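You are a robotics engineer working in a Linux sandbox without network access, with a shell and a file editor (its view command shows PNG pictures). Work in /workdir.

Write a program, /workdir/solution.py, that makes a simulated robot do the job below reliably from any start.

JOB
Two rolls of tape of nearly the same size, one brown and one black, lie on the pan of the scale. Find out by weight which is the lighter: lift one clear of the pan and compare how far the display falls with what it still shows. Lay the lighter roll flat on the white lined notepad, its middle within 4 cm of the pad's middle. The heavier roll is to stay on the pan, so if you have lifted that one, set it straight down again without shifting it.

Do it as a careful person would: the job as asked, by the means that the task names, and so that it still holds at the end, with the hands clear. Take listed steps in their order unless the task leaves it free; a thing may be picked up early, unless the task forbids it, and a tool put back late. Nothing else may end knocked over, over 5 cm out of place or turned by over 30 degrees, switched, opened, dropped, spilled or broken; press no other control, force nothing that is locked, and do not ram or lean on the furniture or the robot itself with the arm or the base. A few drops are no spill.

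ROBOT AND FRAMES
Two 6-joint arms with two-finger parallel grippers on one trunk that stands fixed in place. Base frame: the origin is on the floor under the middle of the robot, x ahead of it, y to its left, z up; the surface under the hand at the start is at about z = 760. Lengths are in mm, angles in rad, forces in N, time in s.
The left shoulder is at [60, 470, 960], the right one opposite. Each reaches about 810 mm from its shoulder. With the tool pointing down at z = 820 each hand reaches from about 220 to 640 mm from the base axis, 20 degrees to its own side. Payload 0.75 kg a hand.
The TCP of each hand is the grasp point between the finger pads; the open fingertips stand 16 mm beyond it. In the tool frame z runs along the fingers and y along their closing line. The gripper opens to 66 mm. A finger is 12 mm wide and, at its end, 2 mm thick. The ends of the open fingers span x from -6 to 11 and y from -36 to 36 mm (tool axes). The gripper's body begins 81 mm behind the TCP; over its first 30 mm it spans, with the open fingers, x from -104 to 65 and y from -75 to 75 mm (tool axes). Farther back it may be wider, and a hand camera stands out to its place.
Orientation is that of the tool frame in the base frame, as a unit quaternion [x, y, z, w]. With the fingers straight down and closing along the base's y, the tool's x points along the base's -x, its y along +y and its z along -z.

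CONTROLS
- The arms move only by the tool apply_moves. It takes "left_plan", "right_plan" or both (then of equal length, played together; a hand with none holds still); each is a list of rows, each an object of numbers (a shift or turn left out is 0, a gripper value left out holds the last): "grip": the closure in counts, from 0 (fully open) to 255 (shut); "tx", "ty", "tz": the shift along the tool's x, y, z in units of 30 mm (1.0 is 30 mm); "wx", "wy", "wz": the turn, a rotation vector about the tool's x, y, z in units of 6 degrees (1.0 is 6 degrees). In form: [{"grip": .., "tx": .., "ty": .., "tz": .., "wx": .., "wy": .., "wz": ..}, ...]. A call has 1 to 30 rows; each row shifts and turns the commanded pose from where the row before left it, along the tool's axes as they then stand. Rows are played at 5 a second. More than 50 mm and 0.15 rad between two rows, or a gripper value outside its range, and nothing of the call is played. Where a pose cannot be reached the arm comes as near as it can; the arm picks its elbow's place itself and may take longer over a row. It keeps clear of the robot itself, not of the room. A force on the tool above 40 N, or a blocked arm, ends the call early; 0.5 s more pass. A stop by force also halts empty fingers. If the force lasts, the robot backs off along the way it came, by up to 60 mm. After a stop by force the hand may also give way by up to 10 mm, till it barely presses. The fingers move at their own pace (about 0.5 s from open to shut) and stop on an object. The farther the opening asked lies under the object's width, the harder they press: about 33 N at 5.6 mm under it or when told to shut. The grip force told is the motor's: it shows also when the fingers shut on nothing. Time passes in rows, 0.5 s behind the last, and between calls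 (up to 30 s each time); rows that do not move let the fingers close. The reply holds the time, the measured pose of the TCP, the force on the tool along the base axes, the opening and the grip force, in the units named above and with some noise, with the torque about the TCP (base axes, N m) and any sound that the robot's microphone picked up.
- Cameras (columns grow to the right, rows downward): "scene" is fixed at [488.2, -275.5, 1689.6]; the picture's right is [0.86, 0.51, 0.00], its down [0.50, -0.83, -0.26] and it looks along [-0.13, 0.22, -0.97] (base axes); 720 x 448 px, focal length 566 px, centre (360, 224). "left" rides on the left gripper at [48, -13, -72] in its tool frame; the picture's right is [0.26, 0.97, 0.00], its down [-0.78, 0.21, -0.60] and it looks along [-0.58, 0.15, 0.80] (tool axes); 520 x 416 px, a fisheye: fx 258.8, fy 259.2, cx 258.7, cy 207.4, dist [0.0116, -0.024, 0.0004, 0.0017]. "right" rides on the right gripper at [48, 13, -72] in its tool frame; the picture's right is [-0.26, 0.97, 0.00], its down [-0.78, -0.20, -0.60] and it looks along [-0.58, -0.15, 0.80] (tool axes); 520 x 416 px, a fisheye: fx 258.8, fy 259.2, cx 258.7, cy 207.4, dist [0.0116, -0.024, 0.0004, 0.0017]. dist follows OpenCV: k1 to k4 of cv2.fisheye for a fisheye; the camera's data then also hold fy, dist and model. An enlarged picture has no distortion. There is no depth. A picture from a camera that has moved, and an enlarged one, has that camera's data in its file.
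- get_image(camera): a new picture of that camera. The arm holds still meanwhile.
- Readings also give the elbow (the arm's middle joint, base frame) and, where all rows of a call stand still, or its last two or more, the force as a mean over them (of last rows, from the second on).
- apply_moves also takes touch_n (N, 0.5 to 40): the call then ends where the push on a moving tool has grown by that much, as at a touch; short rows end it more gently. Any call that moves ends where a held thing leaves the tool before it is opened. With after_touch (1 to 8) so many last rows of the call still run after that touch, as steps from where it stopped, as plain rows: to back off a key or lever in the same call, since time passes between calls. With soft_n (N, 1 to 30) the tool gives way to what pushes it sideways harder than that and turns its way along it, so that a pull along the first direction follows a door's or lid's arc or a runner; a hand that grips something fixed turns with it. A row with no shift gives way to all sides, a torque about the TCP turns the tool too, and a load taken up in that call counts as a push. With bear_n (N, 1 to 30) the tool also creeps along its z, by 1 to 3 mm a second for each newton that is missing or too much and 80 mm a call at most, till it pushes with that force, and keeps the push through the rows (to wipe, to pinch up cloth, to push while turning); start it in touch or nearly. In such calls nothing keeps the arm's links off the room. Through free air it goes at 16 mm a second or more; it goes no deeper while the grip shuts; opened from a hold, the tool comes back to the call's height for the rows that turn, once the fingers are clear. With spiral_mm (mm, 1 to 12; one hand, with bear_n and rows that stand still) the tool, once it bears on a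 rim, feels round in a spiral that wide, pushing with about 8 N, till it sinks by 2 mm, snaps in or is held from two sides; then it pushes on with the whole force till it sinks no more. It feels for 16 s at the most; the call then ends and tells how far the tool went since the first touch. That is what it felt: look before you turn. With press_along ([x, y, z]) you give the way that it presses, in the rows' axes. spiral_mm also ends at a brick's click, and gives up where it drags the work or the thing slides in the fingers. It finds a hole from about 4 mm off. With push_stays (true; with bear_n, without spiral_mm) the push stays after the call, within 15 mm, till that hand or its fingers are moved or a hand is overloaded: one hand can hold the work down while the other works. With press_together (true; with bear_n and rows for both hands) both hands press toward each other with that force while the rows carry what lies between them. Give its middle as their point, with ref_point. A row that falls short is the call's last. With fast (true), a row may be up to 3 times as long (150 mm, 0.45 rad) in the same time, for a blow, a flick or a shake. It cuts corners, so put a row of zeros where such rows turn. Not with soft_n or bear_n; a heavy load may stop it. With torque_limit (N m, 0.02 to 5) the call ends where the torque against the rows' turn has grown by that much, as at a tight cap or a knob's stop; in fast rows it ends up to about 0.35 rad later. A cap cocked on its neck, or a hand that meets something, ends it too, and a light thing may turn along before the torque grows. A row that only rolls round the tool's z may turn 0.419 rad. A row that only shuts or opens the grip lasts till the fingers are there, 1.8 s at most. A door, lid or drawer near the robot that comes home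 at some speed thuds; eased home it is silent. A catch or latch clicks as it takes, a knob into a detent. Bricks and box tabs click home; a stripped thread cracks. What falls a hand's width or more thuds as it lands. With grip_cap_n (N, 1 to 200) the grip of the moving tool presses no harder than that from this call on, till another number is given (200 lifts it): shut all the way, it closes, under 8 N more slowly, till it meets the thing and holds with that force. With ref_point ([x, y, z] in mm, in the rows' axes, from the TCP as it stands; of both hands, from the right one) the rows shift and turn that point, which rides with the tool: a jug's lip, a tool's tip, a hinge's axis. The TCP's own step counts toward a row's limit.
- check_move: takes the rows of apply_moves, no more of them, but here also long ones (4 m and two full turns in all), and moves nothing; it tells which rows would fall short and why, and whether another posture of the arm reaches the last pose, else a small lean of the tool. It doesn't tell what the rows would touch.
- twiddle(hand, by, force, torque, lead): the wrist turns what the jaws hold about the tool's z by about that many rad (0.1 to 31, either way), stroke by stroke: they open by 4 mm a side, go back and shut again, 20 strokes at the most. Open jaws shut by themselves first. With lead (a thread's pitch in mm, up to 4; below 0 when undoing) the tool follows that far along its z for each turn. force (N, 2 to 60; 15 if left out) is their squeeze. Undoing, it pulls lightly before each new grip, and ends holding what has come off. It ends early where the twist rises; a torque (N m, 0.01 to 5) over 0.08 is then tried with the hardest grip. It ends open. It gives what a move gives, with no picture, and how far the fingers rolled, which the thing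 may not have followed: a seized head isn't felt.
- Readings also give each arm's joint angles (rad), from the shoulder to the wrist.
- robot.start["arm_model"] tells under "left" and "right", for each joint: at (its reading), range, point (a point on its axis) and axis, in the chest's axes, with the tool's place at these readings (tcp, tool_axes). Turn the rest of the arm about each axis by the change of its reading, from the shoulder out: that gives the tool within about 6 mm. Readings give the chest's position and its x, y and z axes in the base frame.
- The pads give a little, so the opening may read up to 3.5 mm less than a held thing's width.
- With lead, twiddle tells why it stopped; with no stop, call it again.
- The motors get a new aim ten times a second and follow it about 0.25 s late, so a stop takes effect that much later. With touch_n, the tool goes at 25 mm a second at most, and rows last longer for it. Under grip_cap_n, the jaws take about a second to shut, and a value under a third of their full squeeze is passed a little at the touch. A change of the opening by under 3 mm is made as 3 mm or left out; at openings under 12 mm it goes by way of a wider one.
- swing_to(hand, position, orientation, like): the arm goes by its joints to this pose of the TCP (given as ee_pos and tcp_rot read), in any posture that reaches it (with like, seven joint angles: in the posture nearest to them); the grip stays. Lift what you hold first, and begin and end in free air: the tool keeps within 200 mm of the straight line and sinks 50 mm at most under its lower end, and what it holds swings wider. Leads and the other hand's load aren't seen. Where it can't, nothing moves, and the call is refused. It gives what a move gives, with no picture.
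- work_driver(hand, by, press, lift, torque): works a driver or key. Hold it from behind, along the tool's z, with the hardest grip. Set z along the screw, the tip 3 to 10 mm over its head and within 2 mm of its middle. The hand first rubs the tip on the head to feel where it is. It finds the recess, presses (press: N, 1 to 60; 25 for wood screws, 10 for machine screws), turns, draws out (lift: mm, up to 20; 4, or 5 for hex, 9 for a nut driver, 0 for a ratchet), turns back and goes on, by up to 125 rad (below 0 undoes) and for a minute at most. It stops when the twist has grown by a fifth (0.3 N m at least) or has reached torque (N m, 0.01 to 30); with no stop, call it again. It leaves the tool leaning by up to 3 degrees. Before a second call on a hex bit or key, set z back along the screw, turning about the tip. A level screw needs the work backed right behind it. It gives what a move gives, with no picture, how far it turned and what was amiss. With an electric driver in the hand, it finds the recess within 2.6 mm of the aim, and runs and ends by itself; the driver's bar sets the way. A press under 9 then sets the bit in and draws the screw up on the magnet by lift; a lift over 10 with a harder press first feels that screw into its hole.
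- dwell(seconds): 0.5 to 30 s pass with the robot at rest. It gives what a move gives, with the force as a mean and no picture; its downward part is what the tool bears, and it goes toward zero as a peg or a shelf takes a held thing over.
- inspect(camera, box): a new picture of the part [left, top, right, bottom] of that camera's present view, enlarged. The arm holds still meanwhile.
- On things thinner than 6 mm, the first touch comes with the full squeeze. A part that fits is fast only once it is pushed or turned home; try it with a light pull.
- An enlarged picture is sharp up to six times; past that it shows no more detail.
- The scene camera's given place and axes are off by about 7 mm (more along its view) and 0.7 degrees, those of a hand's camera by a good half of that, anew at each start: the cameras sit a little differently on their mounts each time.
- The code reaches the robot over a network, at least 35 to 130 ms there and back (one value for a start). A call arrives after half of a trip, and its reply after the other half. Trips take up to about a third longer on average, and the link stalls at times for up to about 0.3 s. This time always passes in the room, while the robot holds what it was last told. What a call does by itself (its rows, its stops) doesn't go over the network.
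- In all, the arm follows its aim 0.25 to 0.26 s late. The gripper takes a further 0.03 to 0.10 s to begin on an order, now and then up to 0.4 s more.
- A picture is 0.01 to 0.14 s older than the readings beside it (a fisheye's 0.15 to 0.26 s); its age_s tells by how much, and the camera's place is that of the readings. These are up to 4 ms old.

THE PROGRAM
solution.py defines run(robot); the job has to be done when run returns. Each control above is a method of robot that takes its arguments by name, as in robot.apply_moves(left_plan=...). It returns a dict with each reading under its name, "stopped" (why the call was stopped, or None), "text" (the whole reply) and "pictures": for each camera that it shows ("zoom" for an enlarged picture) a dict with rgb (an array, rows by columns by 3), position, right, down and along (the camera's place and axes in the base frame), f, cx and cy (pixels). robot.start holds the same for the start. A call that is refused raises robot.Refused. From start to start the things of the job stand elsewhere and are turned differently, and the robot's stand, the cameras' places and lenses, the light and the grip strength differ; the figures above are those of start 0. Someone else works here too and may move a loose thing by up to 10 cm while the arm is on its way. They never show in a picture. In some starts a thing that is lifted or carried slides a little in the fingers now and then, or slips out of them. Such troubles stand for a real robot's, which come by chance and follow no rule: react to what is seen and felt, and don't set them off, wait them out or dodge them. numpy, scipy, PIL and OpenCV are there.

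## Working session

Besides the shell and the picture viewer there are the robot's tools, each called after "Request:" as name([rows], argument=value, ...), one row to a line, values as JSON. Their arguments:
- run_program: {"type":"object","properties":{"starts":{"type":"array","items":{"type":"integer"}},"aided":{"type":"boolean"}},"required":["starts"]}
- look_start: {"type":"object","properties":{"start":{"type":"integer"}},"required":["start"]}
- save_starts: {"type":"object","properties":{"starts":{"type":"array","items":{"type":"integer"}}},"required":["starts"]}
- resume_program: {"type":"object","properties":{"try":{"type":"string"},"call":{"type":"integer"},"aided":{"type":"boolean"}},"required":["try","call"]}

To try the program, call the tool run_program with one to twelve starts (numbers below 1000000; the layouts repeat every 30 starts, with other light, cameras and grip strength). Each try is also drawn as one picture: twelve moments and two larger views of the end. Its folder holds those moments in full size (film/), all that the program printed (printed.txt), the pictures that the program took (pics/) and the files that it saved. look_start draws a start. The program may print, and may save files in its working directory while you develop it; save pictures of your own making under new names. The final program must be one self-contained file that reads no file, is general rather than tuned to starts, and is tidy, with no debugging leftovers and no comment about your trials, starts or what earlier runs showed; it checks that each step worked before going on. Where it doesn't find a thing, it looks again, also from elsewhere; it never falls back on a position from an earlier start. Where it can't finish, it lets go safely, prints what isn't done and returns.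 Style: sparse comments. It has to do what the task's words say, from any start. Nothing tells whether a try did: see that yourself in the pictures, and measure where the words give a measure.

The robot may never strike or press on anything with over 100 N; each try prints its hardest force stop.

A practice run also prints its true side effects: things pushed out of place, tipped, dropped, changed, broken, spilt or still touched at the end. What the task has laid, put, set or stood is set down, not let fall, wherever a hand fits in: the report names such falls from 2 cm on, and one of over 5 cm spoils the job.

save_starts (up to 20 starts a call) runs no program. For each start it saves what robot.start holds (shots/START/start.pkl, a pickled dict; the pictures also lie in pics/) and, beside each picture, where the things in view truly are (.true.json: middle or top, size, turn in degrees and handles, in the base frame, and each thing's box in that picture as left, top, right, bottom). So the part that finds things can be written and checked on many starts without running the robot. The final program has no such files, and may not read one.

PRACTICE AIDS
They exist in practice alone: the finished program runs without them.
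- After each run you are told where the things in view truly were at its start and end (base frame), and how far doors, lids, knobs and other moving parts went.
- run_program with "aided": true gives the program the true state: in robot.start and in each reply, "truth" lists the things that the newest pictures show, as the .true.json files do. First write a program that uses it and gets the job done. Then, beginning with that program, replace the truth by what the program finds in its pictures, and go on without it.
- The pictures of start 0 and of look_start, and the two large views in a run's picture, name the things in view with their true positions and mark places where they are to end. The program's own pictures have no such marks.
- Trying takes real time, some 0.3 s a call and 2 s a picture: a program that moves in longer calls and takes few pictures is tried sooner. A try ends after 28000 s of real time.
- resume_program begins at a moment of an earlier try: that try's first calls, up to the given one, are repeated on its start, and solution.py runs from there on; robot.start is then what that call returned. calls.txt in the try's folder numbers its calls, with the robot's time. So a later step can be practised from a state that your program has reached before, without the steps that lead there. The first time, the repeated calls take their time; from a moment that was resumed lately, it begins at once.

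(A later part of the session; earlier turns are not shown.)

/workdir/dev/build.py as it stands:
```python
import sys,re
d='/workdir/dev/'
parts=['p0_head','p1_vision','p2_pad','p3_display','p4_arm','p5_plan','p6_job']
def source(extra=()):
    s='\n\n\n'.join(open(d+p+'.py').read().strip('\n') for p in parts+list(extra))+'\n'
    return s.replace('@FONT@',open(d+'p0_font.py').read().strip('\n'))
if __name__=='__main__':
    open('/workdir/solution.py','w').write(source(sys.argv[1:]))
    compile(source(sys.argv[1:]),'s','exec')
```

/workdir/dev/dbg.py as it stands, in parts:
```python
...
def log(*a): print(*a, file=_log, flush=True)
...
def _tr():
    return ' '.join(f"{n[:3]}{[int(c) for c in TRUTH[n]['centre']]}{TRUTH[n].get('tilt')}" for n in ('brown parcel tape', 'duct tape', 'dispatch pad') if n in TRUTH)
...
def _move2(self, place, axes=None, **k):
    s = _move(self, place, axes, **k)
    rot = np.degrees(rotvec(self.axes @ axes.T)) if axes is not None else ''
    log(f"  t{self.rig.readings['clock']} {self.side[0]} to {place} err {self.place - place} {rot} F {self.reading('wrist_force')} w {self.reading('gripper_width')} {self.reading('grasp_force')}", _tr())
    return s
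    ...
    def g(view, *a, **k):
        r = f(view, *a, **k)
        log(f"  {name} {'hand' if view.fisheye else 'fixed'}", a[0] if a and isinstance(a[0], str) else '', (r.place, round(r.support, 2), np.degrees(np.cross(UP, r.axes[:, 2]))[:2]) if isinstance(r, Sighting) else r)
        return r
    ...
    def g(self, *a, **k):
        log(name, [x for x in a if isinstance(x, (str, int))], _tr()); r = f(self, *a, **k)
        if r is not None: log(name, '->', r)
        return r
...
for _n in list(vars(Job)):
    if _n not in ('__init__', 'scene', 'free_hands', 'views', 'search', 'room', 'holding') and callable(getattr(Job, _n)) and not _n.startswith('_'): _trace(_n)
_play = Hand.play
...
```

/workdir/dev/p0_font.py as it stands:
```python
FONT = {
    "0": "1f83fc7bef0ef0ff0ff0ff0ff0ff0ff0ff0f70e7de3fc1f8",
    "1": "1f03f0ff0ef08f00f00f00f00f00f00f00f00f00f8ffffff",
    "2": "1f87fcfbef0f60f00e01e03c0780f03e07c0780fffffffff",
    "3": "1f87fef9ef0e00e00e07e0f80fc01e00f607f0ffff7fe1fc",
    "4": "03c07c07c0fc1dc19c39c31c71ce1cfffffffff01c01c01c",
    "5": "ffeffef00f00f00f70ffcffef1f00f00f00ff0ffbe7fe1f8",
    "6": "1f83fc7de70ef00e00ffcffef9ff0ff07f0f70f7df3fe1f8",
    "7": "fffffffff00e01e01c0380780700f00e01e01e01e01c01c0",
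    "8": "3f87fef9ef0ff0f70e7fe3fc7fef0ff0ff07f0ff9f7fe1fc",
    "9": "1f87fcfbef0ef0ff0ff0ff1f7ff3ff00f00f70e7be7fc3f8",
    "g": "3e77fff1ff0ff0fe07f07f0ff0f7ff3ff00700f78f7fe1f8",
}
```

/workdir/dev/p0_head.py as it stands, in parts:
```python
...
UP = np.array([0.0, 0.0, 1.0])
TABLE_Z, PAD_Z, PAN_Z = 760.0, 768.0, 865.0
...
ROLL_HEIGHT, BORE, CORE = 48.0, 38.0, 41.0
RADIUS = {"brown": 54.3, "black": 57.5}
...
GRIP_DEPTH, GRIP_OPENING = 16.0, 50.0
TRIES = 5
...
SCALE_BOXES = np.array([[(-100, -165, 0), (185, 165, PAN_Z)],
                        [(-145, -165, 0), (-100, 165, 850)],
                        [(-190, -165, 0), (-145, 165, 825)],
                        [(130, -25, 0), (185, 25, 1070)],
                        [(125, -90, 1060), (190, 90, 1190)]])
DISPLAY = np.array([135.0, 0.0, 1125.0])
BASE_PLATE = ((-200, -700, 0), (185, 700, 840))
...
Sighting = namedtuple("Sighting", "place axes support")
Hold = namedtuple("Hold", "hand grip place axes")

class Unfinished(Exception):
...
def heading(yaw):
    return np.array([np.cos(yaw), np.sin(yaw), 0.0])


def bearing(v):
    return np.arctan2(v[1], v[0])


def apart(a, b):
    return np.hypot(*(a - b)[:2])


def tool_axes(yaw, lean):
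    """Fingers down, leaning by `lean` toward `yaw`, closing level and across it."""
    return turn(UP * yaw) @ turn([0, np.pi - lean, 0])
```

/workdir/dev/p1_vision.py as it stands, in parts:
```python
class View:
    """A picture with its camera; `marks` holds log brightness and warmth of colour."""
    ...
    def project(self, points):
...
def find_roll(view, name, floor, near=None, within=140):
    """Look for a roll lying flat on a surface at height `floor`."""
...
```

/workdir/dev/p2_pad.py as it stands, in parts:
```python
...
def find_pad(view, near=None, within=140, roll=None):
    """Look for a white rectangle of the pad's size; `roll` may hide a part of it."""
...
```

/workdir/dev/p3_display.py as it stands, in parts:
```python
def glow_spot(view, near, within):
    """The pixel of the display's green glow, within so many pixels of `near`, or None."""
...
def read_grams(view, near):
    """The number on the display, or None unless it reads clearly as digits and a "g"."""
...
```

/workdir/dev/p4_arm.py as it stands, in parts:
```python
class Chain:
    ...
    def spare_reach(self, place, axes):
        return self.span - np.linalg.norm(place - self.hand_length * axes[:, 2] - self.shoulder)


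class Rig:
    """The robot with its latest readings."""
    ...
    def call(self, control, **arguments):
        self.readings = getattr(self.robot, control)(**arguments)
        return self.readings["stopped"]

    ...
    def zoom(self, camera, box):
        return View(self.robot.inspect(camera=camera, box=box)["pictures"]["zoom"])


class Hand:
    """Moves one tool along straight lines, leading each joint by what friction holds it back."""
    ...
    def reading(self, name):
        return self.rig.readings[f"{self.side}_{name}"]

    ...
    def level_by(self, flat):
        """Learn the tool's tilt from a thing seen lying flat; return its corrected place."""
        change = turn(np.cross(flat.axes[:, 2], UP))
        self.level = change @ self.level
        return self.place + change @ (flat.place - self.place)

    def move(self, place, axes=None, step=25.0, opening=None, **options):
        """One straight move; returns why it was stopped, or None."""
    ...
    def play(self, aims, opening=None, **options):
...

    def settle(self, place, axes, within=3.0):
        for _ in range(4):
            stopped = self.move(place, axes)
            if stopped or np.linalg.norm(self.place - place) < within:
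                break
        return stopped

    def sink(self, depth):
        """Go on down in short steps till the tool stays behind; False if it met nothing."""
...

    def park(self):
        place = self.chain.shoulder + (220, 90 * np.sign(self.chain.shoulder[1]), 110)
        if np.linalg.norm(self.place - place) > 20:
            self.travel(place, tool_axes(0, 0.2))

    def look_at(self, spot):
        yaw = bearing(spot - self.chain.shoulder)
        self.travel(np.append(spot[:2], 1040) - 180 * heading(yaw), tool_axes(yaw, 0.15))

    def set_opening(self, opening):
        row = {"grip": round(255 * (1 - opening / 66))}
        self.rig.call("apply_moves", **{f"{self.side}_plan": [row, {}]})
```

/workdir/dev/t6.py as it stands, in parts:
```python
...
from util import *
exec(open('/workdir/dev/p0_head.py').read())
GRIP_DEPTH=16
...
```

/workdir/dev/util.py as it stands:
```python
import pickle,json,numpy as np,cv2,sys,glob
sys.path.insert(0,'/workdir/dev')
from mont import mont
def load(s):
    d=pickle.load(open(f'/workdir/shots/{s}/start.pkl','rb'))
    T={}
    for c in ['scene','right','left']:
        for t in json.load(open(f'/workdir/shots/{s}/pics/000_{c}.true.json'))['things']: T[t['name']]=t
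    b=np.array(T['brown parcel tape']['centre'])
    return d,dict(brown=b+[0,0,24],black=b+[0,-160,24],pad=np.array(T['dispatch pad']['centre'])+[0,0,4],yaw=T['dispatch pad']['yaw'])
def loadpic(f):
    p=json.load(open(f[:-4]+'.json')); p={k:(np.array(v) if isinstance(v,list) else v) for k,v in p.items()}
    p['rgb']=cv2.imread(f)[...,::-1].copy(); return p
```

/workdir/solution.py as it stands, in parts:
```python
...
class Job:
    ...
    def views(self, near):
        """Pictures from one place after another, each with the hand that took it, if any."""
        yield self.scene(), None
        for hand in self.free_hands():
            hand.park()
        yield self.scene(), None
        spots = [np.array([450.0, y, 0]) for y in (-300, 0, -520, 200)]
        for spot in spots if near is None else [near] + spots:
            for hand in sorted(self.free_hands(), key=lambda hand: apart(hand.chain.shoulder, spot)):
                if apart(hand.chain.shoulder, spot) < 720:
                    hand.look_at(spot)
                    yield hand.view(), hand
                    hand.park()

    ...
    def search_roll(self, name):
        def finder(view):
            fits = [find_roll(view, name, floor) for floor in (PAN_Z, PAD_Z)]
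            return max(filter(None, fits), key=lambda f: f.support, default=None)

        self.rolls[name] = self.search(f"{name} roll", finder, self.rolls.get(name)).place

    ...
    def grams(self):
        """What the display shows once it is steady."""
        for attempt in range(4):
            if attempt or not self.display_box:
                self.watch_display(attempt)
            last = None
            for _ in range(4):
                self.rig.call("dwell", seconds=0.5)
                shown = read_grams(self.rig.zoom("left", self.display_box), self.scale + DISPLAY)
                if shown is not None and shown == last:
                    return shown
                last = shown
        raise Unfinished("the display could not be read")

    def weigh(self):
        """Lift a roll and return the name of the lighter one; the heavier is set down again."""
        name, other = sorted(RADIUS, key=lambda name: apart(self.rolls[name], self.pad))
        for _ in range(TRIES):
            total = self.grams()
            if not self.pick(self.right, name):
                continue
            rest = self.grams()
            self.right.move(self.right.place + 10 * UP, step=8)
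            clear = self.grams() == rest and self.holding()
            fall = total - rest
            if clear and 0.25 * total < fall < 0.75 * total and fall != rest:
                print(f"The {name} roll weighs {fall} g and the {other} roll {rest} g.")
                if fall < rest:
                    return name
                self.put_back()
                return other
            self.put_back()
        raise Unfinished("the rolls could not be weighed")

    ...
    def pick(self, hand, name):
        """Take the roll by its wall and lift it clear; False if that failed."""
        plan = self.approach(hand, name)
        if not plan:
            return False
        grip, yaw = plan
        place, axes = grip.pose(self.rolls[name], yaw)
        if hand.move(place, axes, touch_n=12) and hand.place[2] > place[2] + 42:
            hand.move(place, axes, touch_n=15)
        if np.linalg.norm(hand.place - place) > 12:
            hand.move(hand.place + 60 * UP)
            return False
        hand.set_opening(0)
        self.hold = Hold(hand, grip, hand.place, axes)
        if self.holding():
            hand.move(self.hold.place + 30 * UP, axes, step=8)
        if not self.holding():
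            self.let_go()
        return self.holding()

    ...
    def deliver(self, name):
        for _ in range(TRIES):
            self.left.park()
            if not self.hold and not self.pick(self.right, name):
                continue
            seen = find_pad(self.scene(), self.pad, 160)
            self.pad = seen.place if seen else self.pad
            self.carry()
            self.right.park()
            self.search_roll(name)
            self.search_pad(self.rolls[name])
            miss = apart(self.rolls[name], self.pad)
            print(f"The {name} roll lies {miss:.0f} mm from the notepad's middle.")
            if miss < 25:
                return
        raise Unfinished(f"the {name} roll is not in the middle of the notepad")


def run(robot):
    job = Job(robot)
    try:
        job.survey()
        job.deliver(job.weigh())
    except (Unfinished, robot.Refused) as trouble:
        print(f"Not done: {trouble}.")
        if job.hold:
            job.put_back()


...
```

View /workdir/dev/a.png

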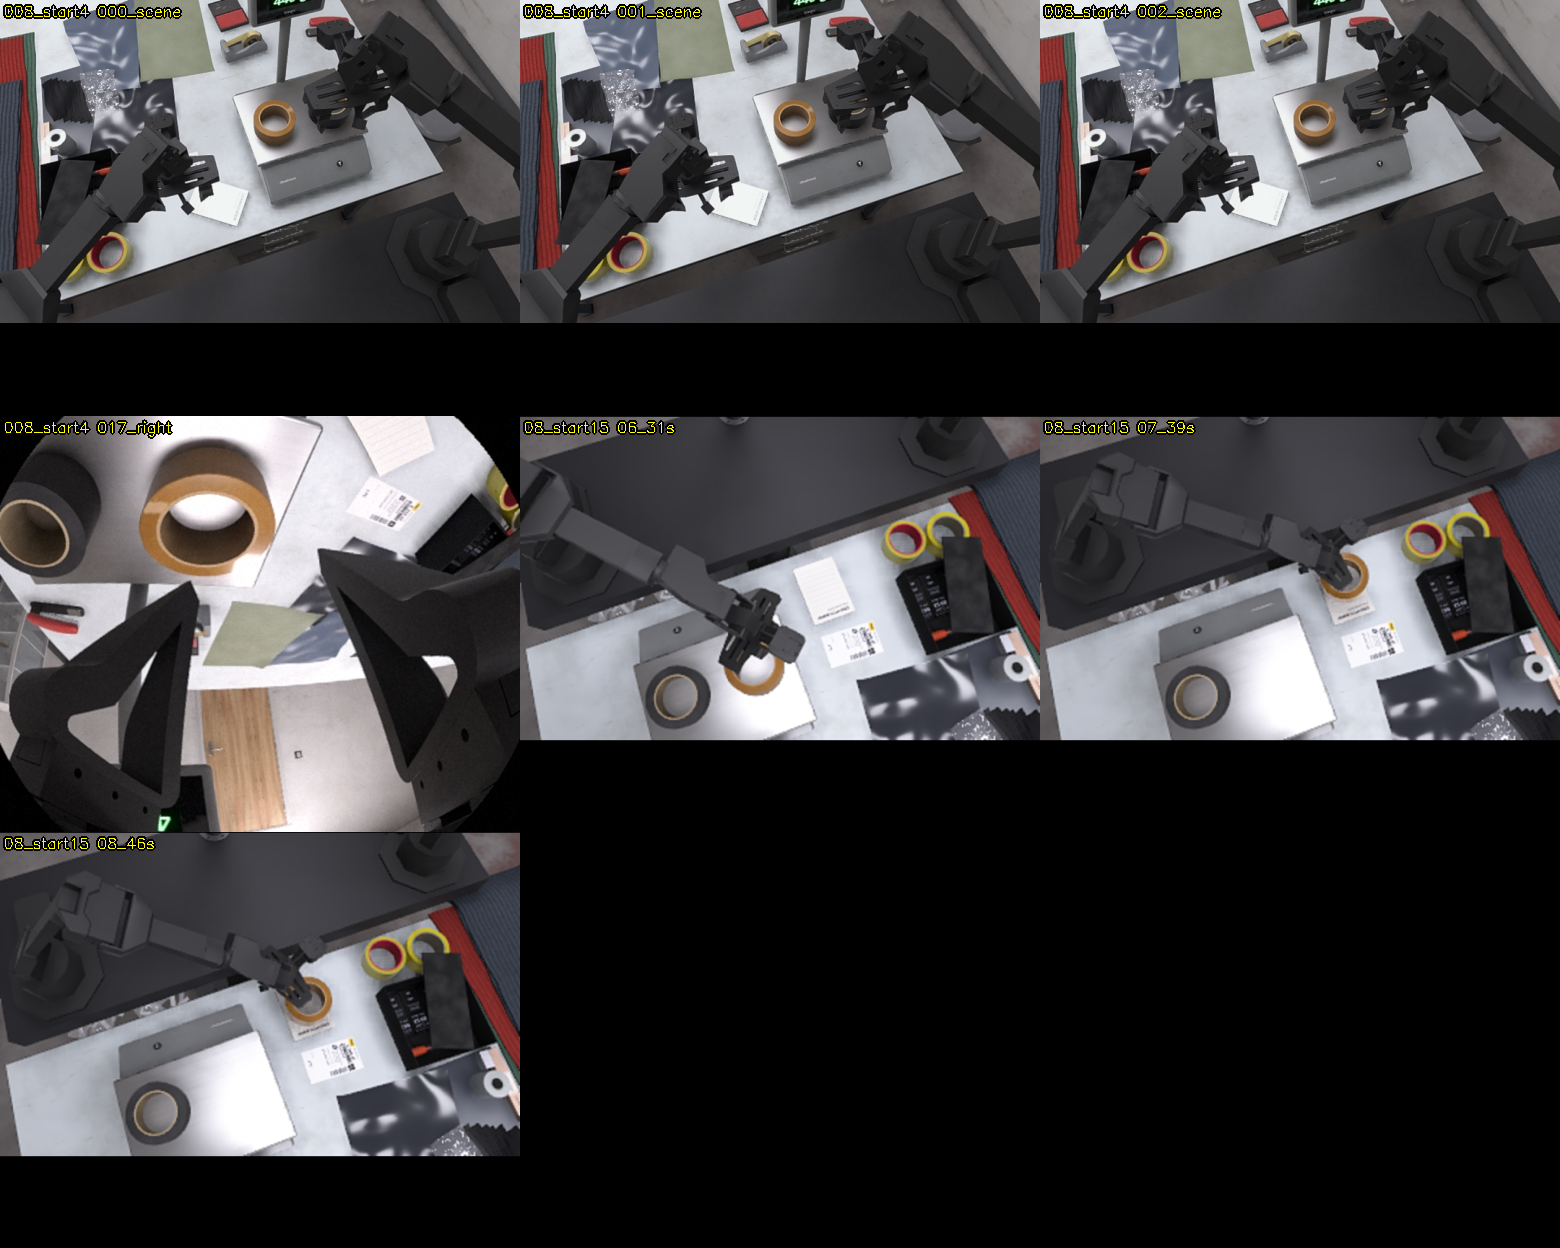

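```bash
cd /workdir; cat > dev/p5_plan.py <<'EOF'
class Grip(namedtuple("Grip", "name side lean")):
    """A hold on a roll's wall, at its left (side 1) or right (side -1)."""

    def pose(self, roll, yaw):
        axes = tool_axes(yaw, self.lean)
        wall = roll + self.side * axes[:, 1] * (BORE + RADIUS[self.name]) / 2
        return wall - GRIP_DEPTH * UP, axes


def hand_points():
    """Points that span the fingers, the camera, the gripper's body and the wrist."""
    blocks = [((-6, 11), (-34, 34), (-40, -12)), ((-15, 20), (-50, 50), (-80, -45)),
              ((25, 65), (-35, 35), (-111, -66)), ((-35, 35), (-75, 75), (-111, -81)),
              ((-104, 0), (-45, 45), (-140, -81)), ((-50, 50), (-50, 50), (-240, -120))]
    return np.concatenate([np.stack(np.meshgrid(*(np.linspace(*span, 5) for span in block)), -1)
                           .reshape(-1, 3) for block in blocks])


class Planner:
    """Chooses grips and heights that one arm reaches clear of the scale and the other roll."""

    HAND = hand_points()
    RIM = np.array([58 * heading(a) - ROLL_HEIGHT * UP for a in np.arange(16) * np.pi / 8])

    def __init__(self, chain, scale, other_roll):
        self.chain, self.other_roll = chain, other_roll
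        self.boxes = np.concatenate([SCALE_BOXES + scale, [BASE_PLATE]])

    def clearance(self, points):
        outside = np.maximum(self.boxes[:, 0] - points[:, None], points[:, None] - self.boxes[:, 1])
        to_boxes = np.linalg.norm(np.maximum(outside, 0), axis=2) + np.minimum(outside.max(2), 0)
        offset = points - self.other_roll
        beside = np.linalg.norm(offset[:, :2], axis=1) - max(RADIUS.values())
        to_roll = np.hypot(np.maximum(beside, 0), np.maximum(offset[:, 2], 0))
        return min(to_boxes.min(), to_roll.min())

    def best_yaw(self, grip, roll):
        """The spare room in mm (under 0: out of reach or touching) and the yaw that gives it."""
        outward = bearing(roll - self.chain.shoulder)
        options = []
        for aside in np.radians(np.arange(-50, 51, 10)):
            place, axes = grip.pose(roll, outward + aside)
            hand = place + self.HAND @ axes.T
            room = min(self.clearance(hand + rise * UP) for rise in (0, 50, 110))
            reach = self.chain.spare_reach(place + 40 * UP, axes) - 8
            options.append((min(room, 1.5 * reach, 33) - 12 * aside ** 2, outward + aside))
        return max(options)

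    def best_grip(self, name, roll, goal):
        """The grip that can take the roll and best suits the goal too, with its merit."""
        options = []
        for side in (1, -1):
            for lean in np.radians(np.arange(18, 44, 5)):
                grip = Grip(name, side, lean)
                take, put = (self.best_yaw(grip, end)[0] for end in (roll, goal))
                merit = min(take, put) + 0.3 * max(take, put) - 12 * abs(lean - 0.4)
                options.append((merit + 20 * min(take - 5, 0), grip))
        return max(options)

    def nearest_spot(self, grip, goal):
        """The goal, or the place nearest to it where this grip can set the roll down."""
        shifts = [np.zeros(3)] + [r * heading(a) for r in (15, 35, 70, 110, 160)
                                  for a in np.arange(10) * np.pi / 5]
        for spot in goal + np.array(shifts):
            spare, yaw = self.best_yaw(grip, spot)
            if spare > 3 and self.clearance(spot + self.RIM) > 3:
                return spot, yaw
        raise Unfinished("the notepad is out of reach")

    def carry_height(self, grip, start, start_yaw, end, end_yaw):
        """The lowest height of the roll's top that clears all on the straight way."""
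        for z in np.arange(max(start[2], end[2]) + 30, 1020, 10):
            gaps = []
            for share in np.linspace(0, 1, 9):
                roll = np.append((start + share * (end - start))[:2], z)
                place, axes = grip.pose(roll, start_yaw + share * (end_yaw - start_yaw))
                gaps.append(self.clearance(np.r_[place + self.HAND @ axes.T, roll + self.RIM]))
            if min(gaps) > 22:
                break
        return z
EOF
cat > dev/p6_job.py <<'EOF'
class Job:
    def __init__(self, robot):
        self.rig = Rig(robot)
        self.right, self.left = Hand(self.rig, "right"), Hand(self.rig, "left")
        self.rolls, self.pad, self.scale = {}, None, None
        self.in_scene, self.scene_error = {}, np.zeros(3)
        self.hold, self.display_box = None, None

    # Looking

    def views(self, near):
        """Pictures from one place after another, each with the hand that took it, if any."""
        yield self.rig.view("scene"), None
        self.park()
        yield self.rig.view("scene"), None
        spots = [np.array([450.0, y, 0]) for y in (-300, 0, -520, 200)]
        for spot in spots if near is None else [near] + spots:
            for hand in sorted((self.left, self.right), key=lambda h: apart(h.chain.shoulder, spot)):
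                if apart(hand.chain.shoulder, spot) < 720:
                    hand.look_at(spot)
                    yield hand.view(), hand
                    hand.park()

    def search(self, name, finder, near):
        for view, hand in self.views(near):
            found = finder(view)
            if found:
                self.in_scene[name] = not hand
                return hand.level_by(found) if hand else found.place
        raise Unfinished(f"the {name} was not found")

    def search_roll(self, name, floors=(PAN_Z, PAD_Z - 4)):
        def finder(view):
            fits = [find_roll(view, name, floor) for floor in floors]
            return max(filter(None, fits), key=lambda f: f.support, default=None)

        self.rolls[name] = self.search(f"{name} roll", finder, self.rolls.get(name))

    def search_pad(self, roll=None):
        self.pad = self.search("notepad", lambda view: find_pad(view, self.pad, 160, roll), self.pad)

    def survey(self):
        for name in RADIUS:
            self.search_roll(name, [PAN_Z])
        self.scale = np.mean(list(self.rolls.values()), axis=0) * (1, 1, 0)
        self.search_pad()

    # Weighing

    def watch_display(self, attempt):
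        display = self.scale + DISPLAY
        place = np.array([270, max(display[1] + 340, 40), 1220]) + attempt * np.array([-15, 35, 30])
        self.left.travel(place, tool_axes(bearing(display - place) - 0.2, np.radians(40)))
        view = self.left.view()
        spot = glow_spot(view, display, 110)
        spot = view.project(display) if spot is None else spot
        self.display_box = [int(c) for c in (*(spot - 43), *(spot + 43))]

    def grams(self):
        """What the display shows once it is steady."""
        for attempt in range(4):
            if attempt or not self.display_box:
                self.watch_display(attempt)
            last = None
            for _ in range(4):
                self.rig.call("dwell", seconds=0.5)
                shown = read_grams(self.rig.zoom("left", self.display_box), self.scale + DISPLAY)
                if shown is not None and shown == last:
                    return shown
                last = shown
        raise Unfinished("the display could not be read")

    def weigh(self):
        """Lift a roll and return the lighter one's name; the heavier is set down again."""
        name = min(RADIUS, key=lambda name: apart(self.rolls[name], self.pad))
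        for _ in range(TRIES):
            total = self.grams()
            if not self.pick(name, [self.right]):
                continue
            rest = self.grams()
            self.right.move(self.right.place + 10 * UP, step=8)
            clear = self.grams() == rest and self.holding()
            fall = total - rest
            if clear and 0.25 * total < fall < 0.75 * total and fall != rest:
                print(f"The {name} roll weighs {fall} g and the {OTHER[name]} roll {rest} g.")
                if fall < rest:
                    return name
                self.put_back()
                return OTHER[name]
            self.put_back()
        raise Unfinished("the rolls could not be weighed")

    # Handling

    def park(self):
        for hand in (self.left, self.right):
            if not self.hold or hand is not self.hold.hand:
                hand.park()
        self.display_box = None

    def planner(self, hand, name):
        return Planner(hand.chain, self.scale, self.rolls[OTHER[name]])

    def goal(self):
        return np.append(self.pad[:2], PAD_Z + ROLL_HEIGHT)

    def holding(self):
        return self.hold is not None and 12 < self.hold.hand.reading("gripper_width") < 30

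    def approach(self, hand, grip):
        """Bring the open fingers over the roll's wall; return their yaw, or None to start anew."""
        name, planned = grip.name, self.rolls[grip.name]
        yaw = self.planner(hand, name).best_yaw(grip, planned)[1]
        for rise, back in ((120, 50), (55, 0), (55, 0)):
            last = self.rolls[name]
            place, axes = grip.pose(last, yaw)
            hand.travel(place + rise * UP - back * heading(yaw), axes, GRIP_OPENING)
            view = hand.view()
            seen = find_roll(view, name, last[2] - ROLL_HEIGHT, last)
            if not seen:
                hand.travel(hand.place + 60 * UP - 60 * heading(yaw), axes)
                self.search_roll(name)
                return None
            other = self.rolls[OTHER[name]]
            beside = back and find_roll(view, OTHER[name], PAN_Z, other)
            self.rolls[name] = hand.level_by(seen)
            if beside and apart(beside.place, other) > 45:
                self.rolls[OTHER[name]] = beside.place
                return None
            if apart(self.rolls[name], planned) > 45:
                return None
            if not back and apart(self.rolls[name], last) < 10:
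                return yaw
        return None

    def pick(self, name, hands):
        """Take the roll by its wall and lift it clear; False if that failed."""
        expected, from_scene = self.rolls[name], self.in_scene.pop(f"{name} roll", False)
        (_, grip), hand = max(((self.planner(hand, name).best_grip(name, expected, self.goal()), hand)
                               for hand in hands), key=lambda option: option[0])
        for idle in set(hands) - {hand}:
            idle.park()
        yaw = self.approach(hand, grip)
        if yaw is None:
            return False
        if from_scene:
            self.scene_error = (self.rolls[name] - expected) * (1, 1, 0)
        place, axes = grip.pose(self.rolls[name], yaw)
        if hand.move(place, axes, touch_n=12) and hand.place[2] > place[2] + 42:
            hand.move(place, axes, touch_n=15)
        if np.linalg.norm(hand.place - place) > 12:
            hand.move(hand.place + 60 * UP)
            return False
        hand.set_opening(0)
        self.hold = Hold(hand, grip, yaw, hand.place)
        if self.holding():
            hand.move(self.hold.place + 30 * UP, axes, step=8)
        if not self.holding():
            self.let_go()
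        return self.holding()

    def let_go(self):
        hand, self.hold = self.hold.hand, None
        hand.set_opening(GRIP_OPENING)
        hand.move(hand.place + 75 * UP)

    def set_down(self, place, axes):
        """Lower the roll till it bears, the tool at about `place`; False if it was lost."""
        hand = self.hold.hand
        if self.holding():
            hand.move(place + 22 * UP, axes, step=12)
        if self.holding():
            hand.sink(place[2] - 30)
        kept = self.holding()
        self.let_go()
        return kept

    def put_back(self):
        self.set_down(self.hold.place, tool_axes(self.hold.yaw, self.hold.grip.lean))

    def carry(self):
        """Take the held roll to the notepad and set it down; False if it was lost."""
        hand, grip, start_yaw, _ = self.hold
        planner = self.planner(hand, grip.name)
        goal = self.goal() + self.scene_error * self.in_scene["notepad"]
        spot, yaw = planner.nearest_spot(grip, goal)
        z = planner.carry_height(grip, self.rolls[grip.name], start_yaw, spot, yaw) - GRIP_DEPTH
        place, axes = grip.pose(spot, yaw)
        if hand.place[2] < z - 5:
            hand.move(np.append(hand.place[:2], z), step=12)
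        above = hand.within_reach(np.append(place[:2], hand.place[2]), axes)
        for _ in range(3):
            if self.holding() and apart(hand.place, above) > 12:
                hand.move(above, axes, step=16)
        self.rolls[grip.name] = spot
        return self.set_down(place, axes)

    def deliver(self, name):
        for _ in range(TRIES + 3):
            if not self.hold and not self.pick(name, [self.right, self.left]):
                continue
            self.park()
            seen = find_pad(self.rig.view("scene"), self.pad, 160, self.rolls[name])
            if seen:
                self.pad, self.in_scene["notepad"] = seen.place, True
            laid = self.carry()
            self.park()
            self.search_roll(name)
            self.search_pad(self.rolls[name])
            miss = apart(self.rolls[name], self.pad)
            if laid and miss < 25:
                print(f"The {name} roll lies {miss:.0f} mm from the notepad's middle.")
                return
        raise Unfinished(f"the {name} roll is not in the middle of the notepad")


def run(robot):
    job = Job(robot)
    try:
        job.survey()
        job.deliver(job.weigh())
    except (Unfinished, robot.Refused) as trouble:
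        print(f"Not done: {trouble}.")
        if job.hold:
            job.put_back()
    job.park()
EOF
python3 - <<'EOF'
p='/workdir/dev/p0_head.py'; s=open(p).read()
s=s.replace('"hand grip place axes"','"hand grip yaw place"').replace('BENCH =','OTHER = {"brown": "black", "black": "brown"}\nBENCH =')
open(p,'w').write(s)
p='/workdir/dev/p4_arm.py'; s=open(p).read()
a=s.index('    def settle'); b=s.index('    def park')
s=s[:a]+'''    def sink(self, lowest):
        """Go on down in short steps till the tool stays behind, then ease off."""
        free_gap = self.place[2] - self.aim[0][2]
        while self.place[2] > lowest:
            if self.play([self.aim, (self.aim[0] - 4 * UP, self.aim[1])]):
                return
            gap = self.place[2] - self.aim[0][2]
            if gap > free_gap + 5:
                self.play([self.aim, (self.aim[0] + (gap - free_gap) * UP, self.aim[1])])
                return
            free_gap = min(free_gap, gap)

    def within_reach(self, place, axes):
        """The place, drawn toward the shoulder as far as the arm needs it to be."""
        short = max(0, 15 - self.chain.spare_reach(place, axes))
        return place - 1.2 * short * heading(bearing(place - self.chain.shoulder))

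    def travel(self, place, axes, opening=None):
        """Go to a pose, if it is far then by way of a height that clears the rolls on the pan."""
        if apart(place, self.place) > 90:
            if self.place[2] < self.SAFE_Z - 20:
                self.move(self.within_reach(np.append(self.place[:2], self.SAFE_Z), self.axes))
            if place[2] < self.SAFE_Z - 20:
                self.move(self.within_reach(np.append(place[:2], self.SAFE_Z), axes), axes, 35, opening)
        self.move(place, axes, 30, opening)

'''+s[b:]
open(p,'w').write(s)
p='/workdir/dev/dbg.py'; s=open(p).read()
s=s.replace("'room', 'holding')","'planner', 'goal', 'holding', 'park')")
s+='''
_so = Hand.set_opening
def _so2(self, o):
    _so(self, o); log('   opening', o, self.reading('gripper_width'), self.place, _tr())
Hand.set_opening = _so2
'''
open(p,'w').write(s)
EOF
python3 dev/build.py dbg
cat > dev/t8.py <<'EOF'
import sys,time,os; sys.path.insert(0,'/workdir/dev')
from util import *
import build; exec(build.source())
from multiprocessing import Pool
def job(s):
    d,T=load(s); out=[]
    for c in ('scene','right','left'):
        v=View(d['pictures'][c])
        for n in ('brown','black'):
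            f=find_roll(v,n,PAD_Z-4)
            if f: out.append((s,c,n,f.place.round().tolist(),T[n].tolist(),round(f.support,2)))
    return out
if __name__=='__main__':
    for o in Pool(8).map(job,range(40)):
        for l in o: print(l)
EOF
nproc; python3 dev/t8.py
```

```text
2
(10, 'left', 'brown', [321.0, 344.0, 778.0], [490.0, -296.0, 913.0], 0.57)
(14, 'left', 'brown', [336.0, 353.0, 786.0], [490.0, -156.0, 913.0], 0.58)
(20, 'scene', 'brown', [523.0, -411.0, 813.0], [490.0, -377.0, 913.0], 0.47)
(23, 'scene', 'brown', [503.0, -16.0, 812.0], [540.0, -76.0, 913.0], 0.43)
(24, 'scene', 'brown', [496.0, -176.0, 812.0], [440.0, -158.0, 913.0], 0.42)
(28, 'scene', 'black', [427.0, -295.0, 813.0], [440.0, -287.0, 913.0], 0.42)
(29, 'scene', 'brown', [466.0, -391.0, 813.0], [440.0, -338.0, 913.0], 0.47)
(31, 'scene', 'brown', [599.0, -383.0, 814.0], [540.0, -326.0, 913.0], 0.41)
(38, 'scene', 'brown', [480.0, -244.0, 813.0], [440.0, -220.0, 913.0], 0.45)
```

```bash
cd /workdir; python3 - <<'EOF'
p='/workdir/dev/p6_job.py'; s=open(p).read()
s=s.replace("return max(filter(None, fits), key=lambda f: f.support, default=None)","return max((f for f in fits if f and f.support > 0.6), key=lambda f: f.support, default=None)")
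open(p,'w').write(s)
EOF
python3 dev/build.py dbg
```

```text
(no output)
```

Request:
run_program(starts=[77,108,139,171,202,233,264,295,326,357,388,419], aided=true)

```text
start 77: the program crashed; ended at 1 s after 3 calls; force stops 0; side effects: none; picture: runs/009_start77/film.png
truly, at the start (base frame, mm): brown parcel tape middle [540.0, -123.0, 889.0], turned -90.0 degrees; dispatch pad middle [410.0, 87.0, 764.0], turned -90.0 degrees; amber parcel tape middle [368.0, 329.0, 782.0], turned -90.0 degrees; shipping label middle [555.0, 115.0, 761.0], its own corners [[514.0, 52.0, 761.0], [590.0, 48.0, 761.0], [596.0, 178.0, 761.0], [520.0, 182.0, 761.0]], 100% lying open; mat grip pack middle [513.0, 301.0, 776.0], turned -93.0 degrees; mat grip pack middle [511.0, 346.0, 776.0], turned -93.0 degrees; yellow parcel tape middle [386.0, 434.0, 784.0], turned -90.0 degrees; black divider board middle [522.0, 397.0, 835.0], turned -111.0 degrees
truly, at the end (base frame, mm): brown parcel tape middle [540.0, -123.0, 889.0], turned -90.0 degrees; dispatch pad middle [410.0, 87.0, 764.0], turned -90.0 degrees; amber parcel tape middle [368.0, 329.0, 782.0], turned -90.0 degrees; shipping label middle [555.0, 115.0, 761.0], its own corners [[514.0, 52.0, 761.0], [590.0, 48.0, 761.0], [596.0, 178.0, 761.0], [520.0, 182.0, 761.0]], 100% lying open; mat grip pack middle [513.0, 301.0, 776.0], turned -93.0 degrees; mat grip pack middle [511.0, 346.0, 776.0], turned -93.0 degrees; yellow parcel tape middle [386.0, 434.0, 784.0], turned -90.0 degrees; black divider board middle [522.0, 397.0, 835.0], turned -111.0 degrees
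Traceback (most recent call last):
  File "solution.py", line 915, in run
    job.deliver(job.weigh())
                ~~~~~~~~~^^
  File "solution.py", line 959, in g
    log(name, [x for x in a if isinstance(x, (str, int))], _tr()); r = f(self, *a, **k)
                                                                       ~^^^^^^^^^^^^^^^
  File "solution.py", line 771, in weigh
    total = self.grams()
  File "solution.py", line 959, in g
    log(name, [x for x in a if isinstance(x, (str, int))], _tr()); r = f(self, *a, **k)
                                                                       ~^^^^^^^^^^^^^^^
  File "solution.py", line 757, in grams
    self.watch_display(attempt)
    ~~~~~~~~~~~~~~~~~~^^^^^^^^^
  File "solution.py", line 959, in g
    log(name, [x for x in a if isinstance(x, (str, int))], _tr()); r = f(self, *a, **k)
                                                                       ~^^^^^^^^^^^^^^^
  File "solution.py", line 747, in watch_display
    self.left.travel(place, tool_axes(bearing(display - place) - 0.2, np.radians(40)))
    ~~~~~~~~~~~~~~~~^^^^^^^^^^^^^^^^^^^^^^^^^^^^^^^^^^^^^^^^^^^^^^^^^^^^^^^^^^^^^^^^^^
  File "solution.py", line 597, in travel
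    self.move(place, axes, 30, opening)
    ~~~~~~~~~^^^^^^^^^^^^^^^^^^^^^^^^^^
TypeError: _move2() takes from 2 to 3 positional arguments but 5 were given

start 108: the program crashed; ended at 1 s after 3 calls; force stops 0; side effects: none; picture: runs/009_start108/film.png
truly, at the start (base frame, mm): brown parcel tape middle [440.0, -109.0, 889.0], turned -90.0 degrees; dispatch pad middle [310.0, 101.0, 764.0], turned -90.0 degrees; amber parcel tape middle [268.0, 279.0, 782.0], turned -90.0 degrees; mat grip pack middle [413.0, 251.0, 776.0], turned -93.0 degrees; black divider board middle [422.0, 347.0, 835.0], turned -111.0 degrees; shipping label middle [455.0, 65.0, 761.0], its own corners [[414.0, 2.0, 761.0], [490.0, -2.0, 761.0], [496.0, 128.0, 761.0], [420.0, 132.0, 761.0]], 100% lying open; mat grip pack middle [411.0, 296.0, 776.0], turned -93.0 degrees; mat grip pack middle [419.0, 295.0, 768.0], turned -93.0 degrees; yellow parcel tape middle [286.0, 384.0, 784.0], turned -90.0 degrees; black grip box middle [447.0, 317.0, 797.0], turned -93.0 degrees; mat grip pack middle [421.0, 340.0, 776.0], turned -93.0 degrees; parcel scale middle [440.0, -189.0, 970.0], turned -90.0 degrees; orange crayon marker middle [509.0, 306.0, 774.0], turned 177.0 degrees
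truly, at the end (base frame, mm): brown parcel tape middle [440.0, -109.0, 889.0], turned -90.0 degrees; dispatch pad middle [310.0, 101.0, 764.0], turned -90.0 degrees; amber parcel tape middle [268.0, 279.0, 782.0], turned -90.0 degrees; mat grip pack middle [413.0, 251.0, 776.0], turned -93.0 degrees; black divider board middle [422.0, 347.0, 835.0], turned -111.0 degrees; shipping label middle [455.0, 65.0, 761.0], its own corners [[414.0, 2.0, 761.0], [490.0, -2.0, 761.0], [496.0, 128.0, 761.0], [420.0, 132.0, 761.0]], 100% lying open; mat grip pack middle [411.0, 296.0, 776.0], turned -93.0 degrees; mat grip pack middle [419.0, 295.0, 768.0], turned -93.0 degrees; yellow parcel tape middle [286.0, 384.0, 784.0], turned -90.0 degrees; black grip box middle [447.0, 317.0, 797.0], turned -93.0 degrees; mat grip pack middle [421.0, 340.0, 776.0], turned -93.0 degrees; parcel scale middle [440.0, -189.0, 970.0], turned -90.0 degrees; orange crayon marker middle [509.0, 306.0, 774.0], turned 177.0 degrees
Traceback (most recent call last):
  File "solution.py", line 915, in run
    job.deliver(job.weigh())
                ~~~~~~~~~^^
  File "solution.py", line 959, in g
    log(name, [x for x in a if isinstance(x, (str, int))], _tr()); r = f(self, *a, **k)
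                                                                       ~^^^^^^^^^^^^^^^
  File "solution.py", line 771, in weigh
    total = self.grams()
  File "solution.py", line 959, in g
    log(name, [x for x in a if isinstance(x, (str, int))], _tr()); r = f(self, *a, **k)
                                                                       ~^^^^^^^^^^^^^^^
  File "solution.py", line 757, in grams
    self.watch_display(attempt)
    ~~~~~~~~~~~~~~~~~~^^^^^^^^^
  File "solution.py", line 959, in g
    log(name, [x for x in a if isinstance(x, (str, int))], _tr()); r = f(self, *a, **k)
                                                                       ~^^^^^^^^^^^^^^^
  File "solution.py", line 747, in watch_display
    self.left.travel(place, tool_axes(bearing(display - place) - 0.2, np.radians(40)))
    ~~~~~~~~~~~~~~~~^^^^^^^^^^^^^^^^^^^^^^^^^^^^^^^^^^^^^^^^^^^^^^^^^^^^^^^^^^^^^^^^^^
  File "solution.py", line 597, in travel
    self.move(place, axes, 30, opening)
    ~~~~~~~~~^^^^^^^^^^^^^^^^^^^^^^^^^^
TypeError: _move2() takes from 2 to 3 positional arguments but 5 were given

start 139: the program crashed; ended at 1 s after 3 calls; force stops 0; side effects: none; picture: runs/009_start139/film.png
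truly, at the start (base frame, mm): brown parcel tape middle [490.0, -137.0, 889.0], turned -90.0 degrees; dispatch pad middle [374.0, 48.0, 764.0], turned -137.0 degrees; parcel scale tare button middle [346.0, -277.0, 824.0], slid to -0.0 (shut 0.0, open 2.0); duct tape middle [490.0, -297.0, 889.0], turned -90.0 degrees; parcel scale middle [490.0, -217.0, 970.0], turned -90.0 degrees; shipping label middle [505.0, 115.0, 761.0], its own corners [[464.0, 52.0, 761.0], [540.0, 48.0, 761.0], [546.0, 178.0, 761.0], [470.0, 182.0, 761.0]], 100% lying open; amber parcel tape middle [318.0, 329.0, 782.0], turned -90.0 degrees; mat grip pack middle [463.0, 301.0, 776.0], turned -93.0 degrees; mat grip pack middle [461.0, 346.0, 776.0], turned -93.0 degrees; black divider board middle [472.0, 397.0, 835.0], turned -112.0 degrees; mat grip pack middle [469.0, 345.0, 768.0], turned -93.0 degrees
truly, at the end (base frame, mm): brown parcel tape middle [490.0, -137.0, 889.0], turned -90.0 degrees; dispatch pad middle [374.0, 48.0, 764.0], turned -137.0 degrees; parcel scale tare button middle [346.0, -277.0, 824.0], slid to -0.0 (shut 0.0, open 2.0); duct tape middle [490.0, -297.0, 889.0], turned -90.0 degrees; parcel scale middle [490.0, -217.0, 970.0], turned -90.0 degrees; shipping label middle [505.0, 115.0, 761.0], its own corners [[464.0, 52.0, 761.0], [540.0, 48.0, 761.0], [546.0, 178.0, 761.0], [470.0, 182.0, 761.0]], 100% lying open; amber parcel tape middle [318.0, 329.0, 782.0], turned -90.0 degrees; mat grip pack middle [463.0, 301.0, 776.0], turned -93.0 degrees; mat grip pack middle [461.0, 346.0, 776.0], turned -93.0 degrees; black divider board middle [472.0, 397.0, 835.0], turned -112.0 degrees; mat grip pack middle [469.0, 345.0, 768.0], turned -93.0 degrees
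truly, parts that move: parcel scale tare button slides from 0 (shut) to 2 (open) mm: -0 at the start, -0 to -0 on the way, -0 at the end
Traceback (most recent call last):
  File "solution.py", line 915, in run
    job.deliver(job.weigh())
                ~~~~~~~~~^^
  File "solution.py", line 959, in g
    log(name, [x for x in a if isinstance(x, (str, int))], _tr()); r = f(self, *a, **k)
                                                                       ~^^^^^^^^^^^^^^^
  File "solution.py", line 771, in weigh
    total = self.grams()
  File "solution.py", line 959, in g
    log(name, [x for x in a if isinstance(x, (str, int))], _tr()); r = f(self, *a, **k)
                                                                       ~^^^^^^^^^^^^^^^
  File "solution.py", line 757, in grams
    self.watch_display(attempt)
    ~~~~~~~~~~~~~~~~~~^^^^^^^^^
  File "solution.py", line 959, in g
    log(name, [x for x in a if isinstance(x, (str, int))], _tr()); r = f(self, *a, **k)
                                                                       ~^^^^^^^^^^^^^^^
  File "solution.py", line 747, in watch_display
    self.left.travel(place, tool_axes(bearing(display - place) - 0.2, np.radians(40)))
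    ~~~~~~~~~~~~~~~~^^^^^^^^^^^^^^^^^^^^^^^^^^^^^^^^^^^^^^^^^^^^^^^^^^^^^^^^^^^^^^^^^^
  File "solution.py", line 597, in travel
    self.move(place, axes, 30, opening)
    ~~~~~~~~~^^^^^^^^^^^^^^^^^^^^^^^^^^
TypeError: _move2() takes from 2 to 3 positional arguments but 5 were given

start 171: the program crashed; ended at 1 s after 3 calls; force stops 0; side effects: none; picture: runs/009_start171/film.png
truly, at the start (base frame, mm): brown parcel tape middle [490.0, -112.0, 889.0], turned -90.0 degrees; dispatch pad middle [323.0, 54.0, 764.0], turned -75.0 degrees; parcel scale tare button middle [346.0, -252.0, 824.0], slid to -0.0 (shut 0.0, open 2.0); duct tape middle [490.0, -272.0, 889.0], turned -90.0 degrees; parcel scale middle [490.0, -192.0, 970.0], turned -90.0 degrees; shipping label middle [505.0, 115.0, 761.0], its own corners [[464.0, 52.0, 761.0], [540.0, 48.0, 761.0], [546.0, 178.0, 761.0], [470.0, 182.0, 761.0]], 100% lying open; amber parcel tape middle [318.0, 329.0, 782.0], turned -90.0 degrees; mat grip pack middle [463.0, 301.0, 776.0], turned -93.0 degrees; mat grip pack middle [459.0, 301.0, 768.0], turned -93.0 degrees; mat grip pack middle [461.0, 346.0, 776.0], turned -93.0 degrees; black divider board middle [472.0, 397.0, 835.0], turned -111.0 degrees; mat grip pack middle [469.0, 345.0, 768.0], turned -93.0 degrees
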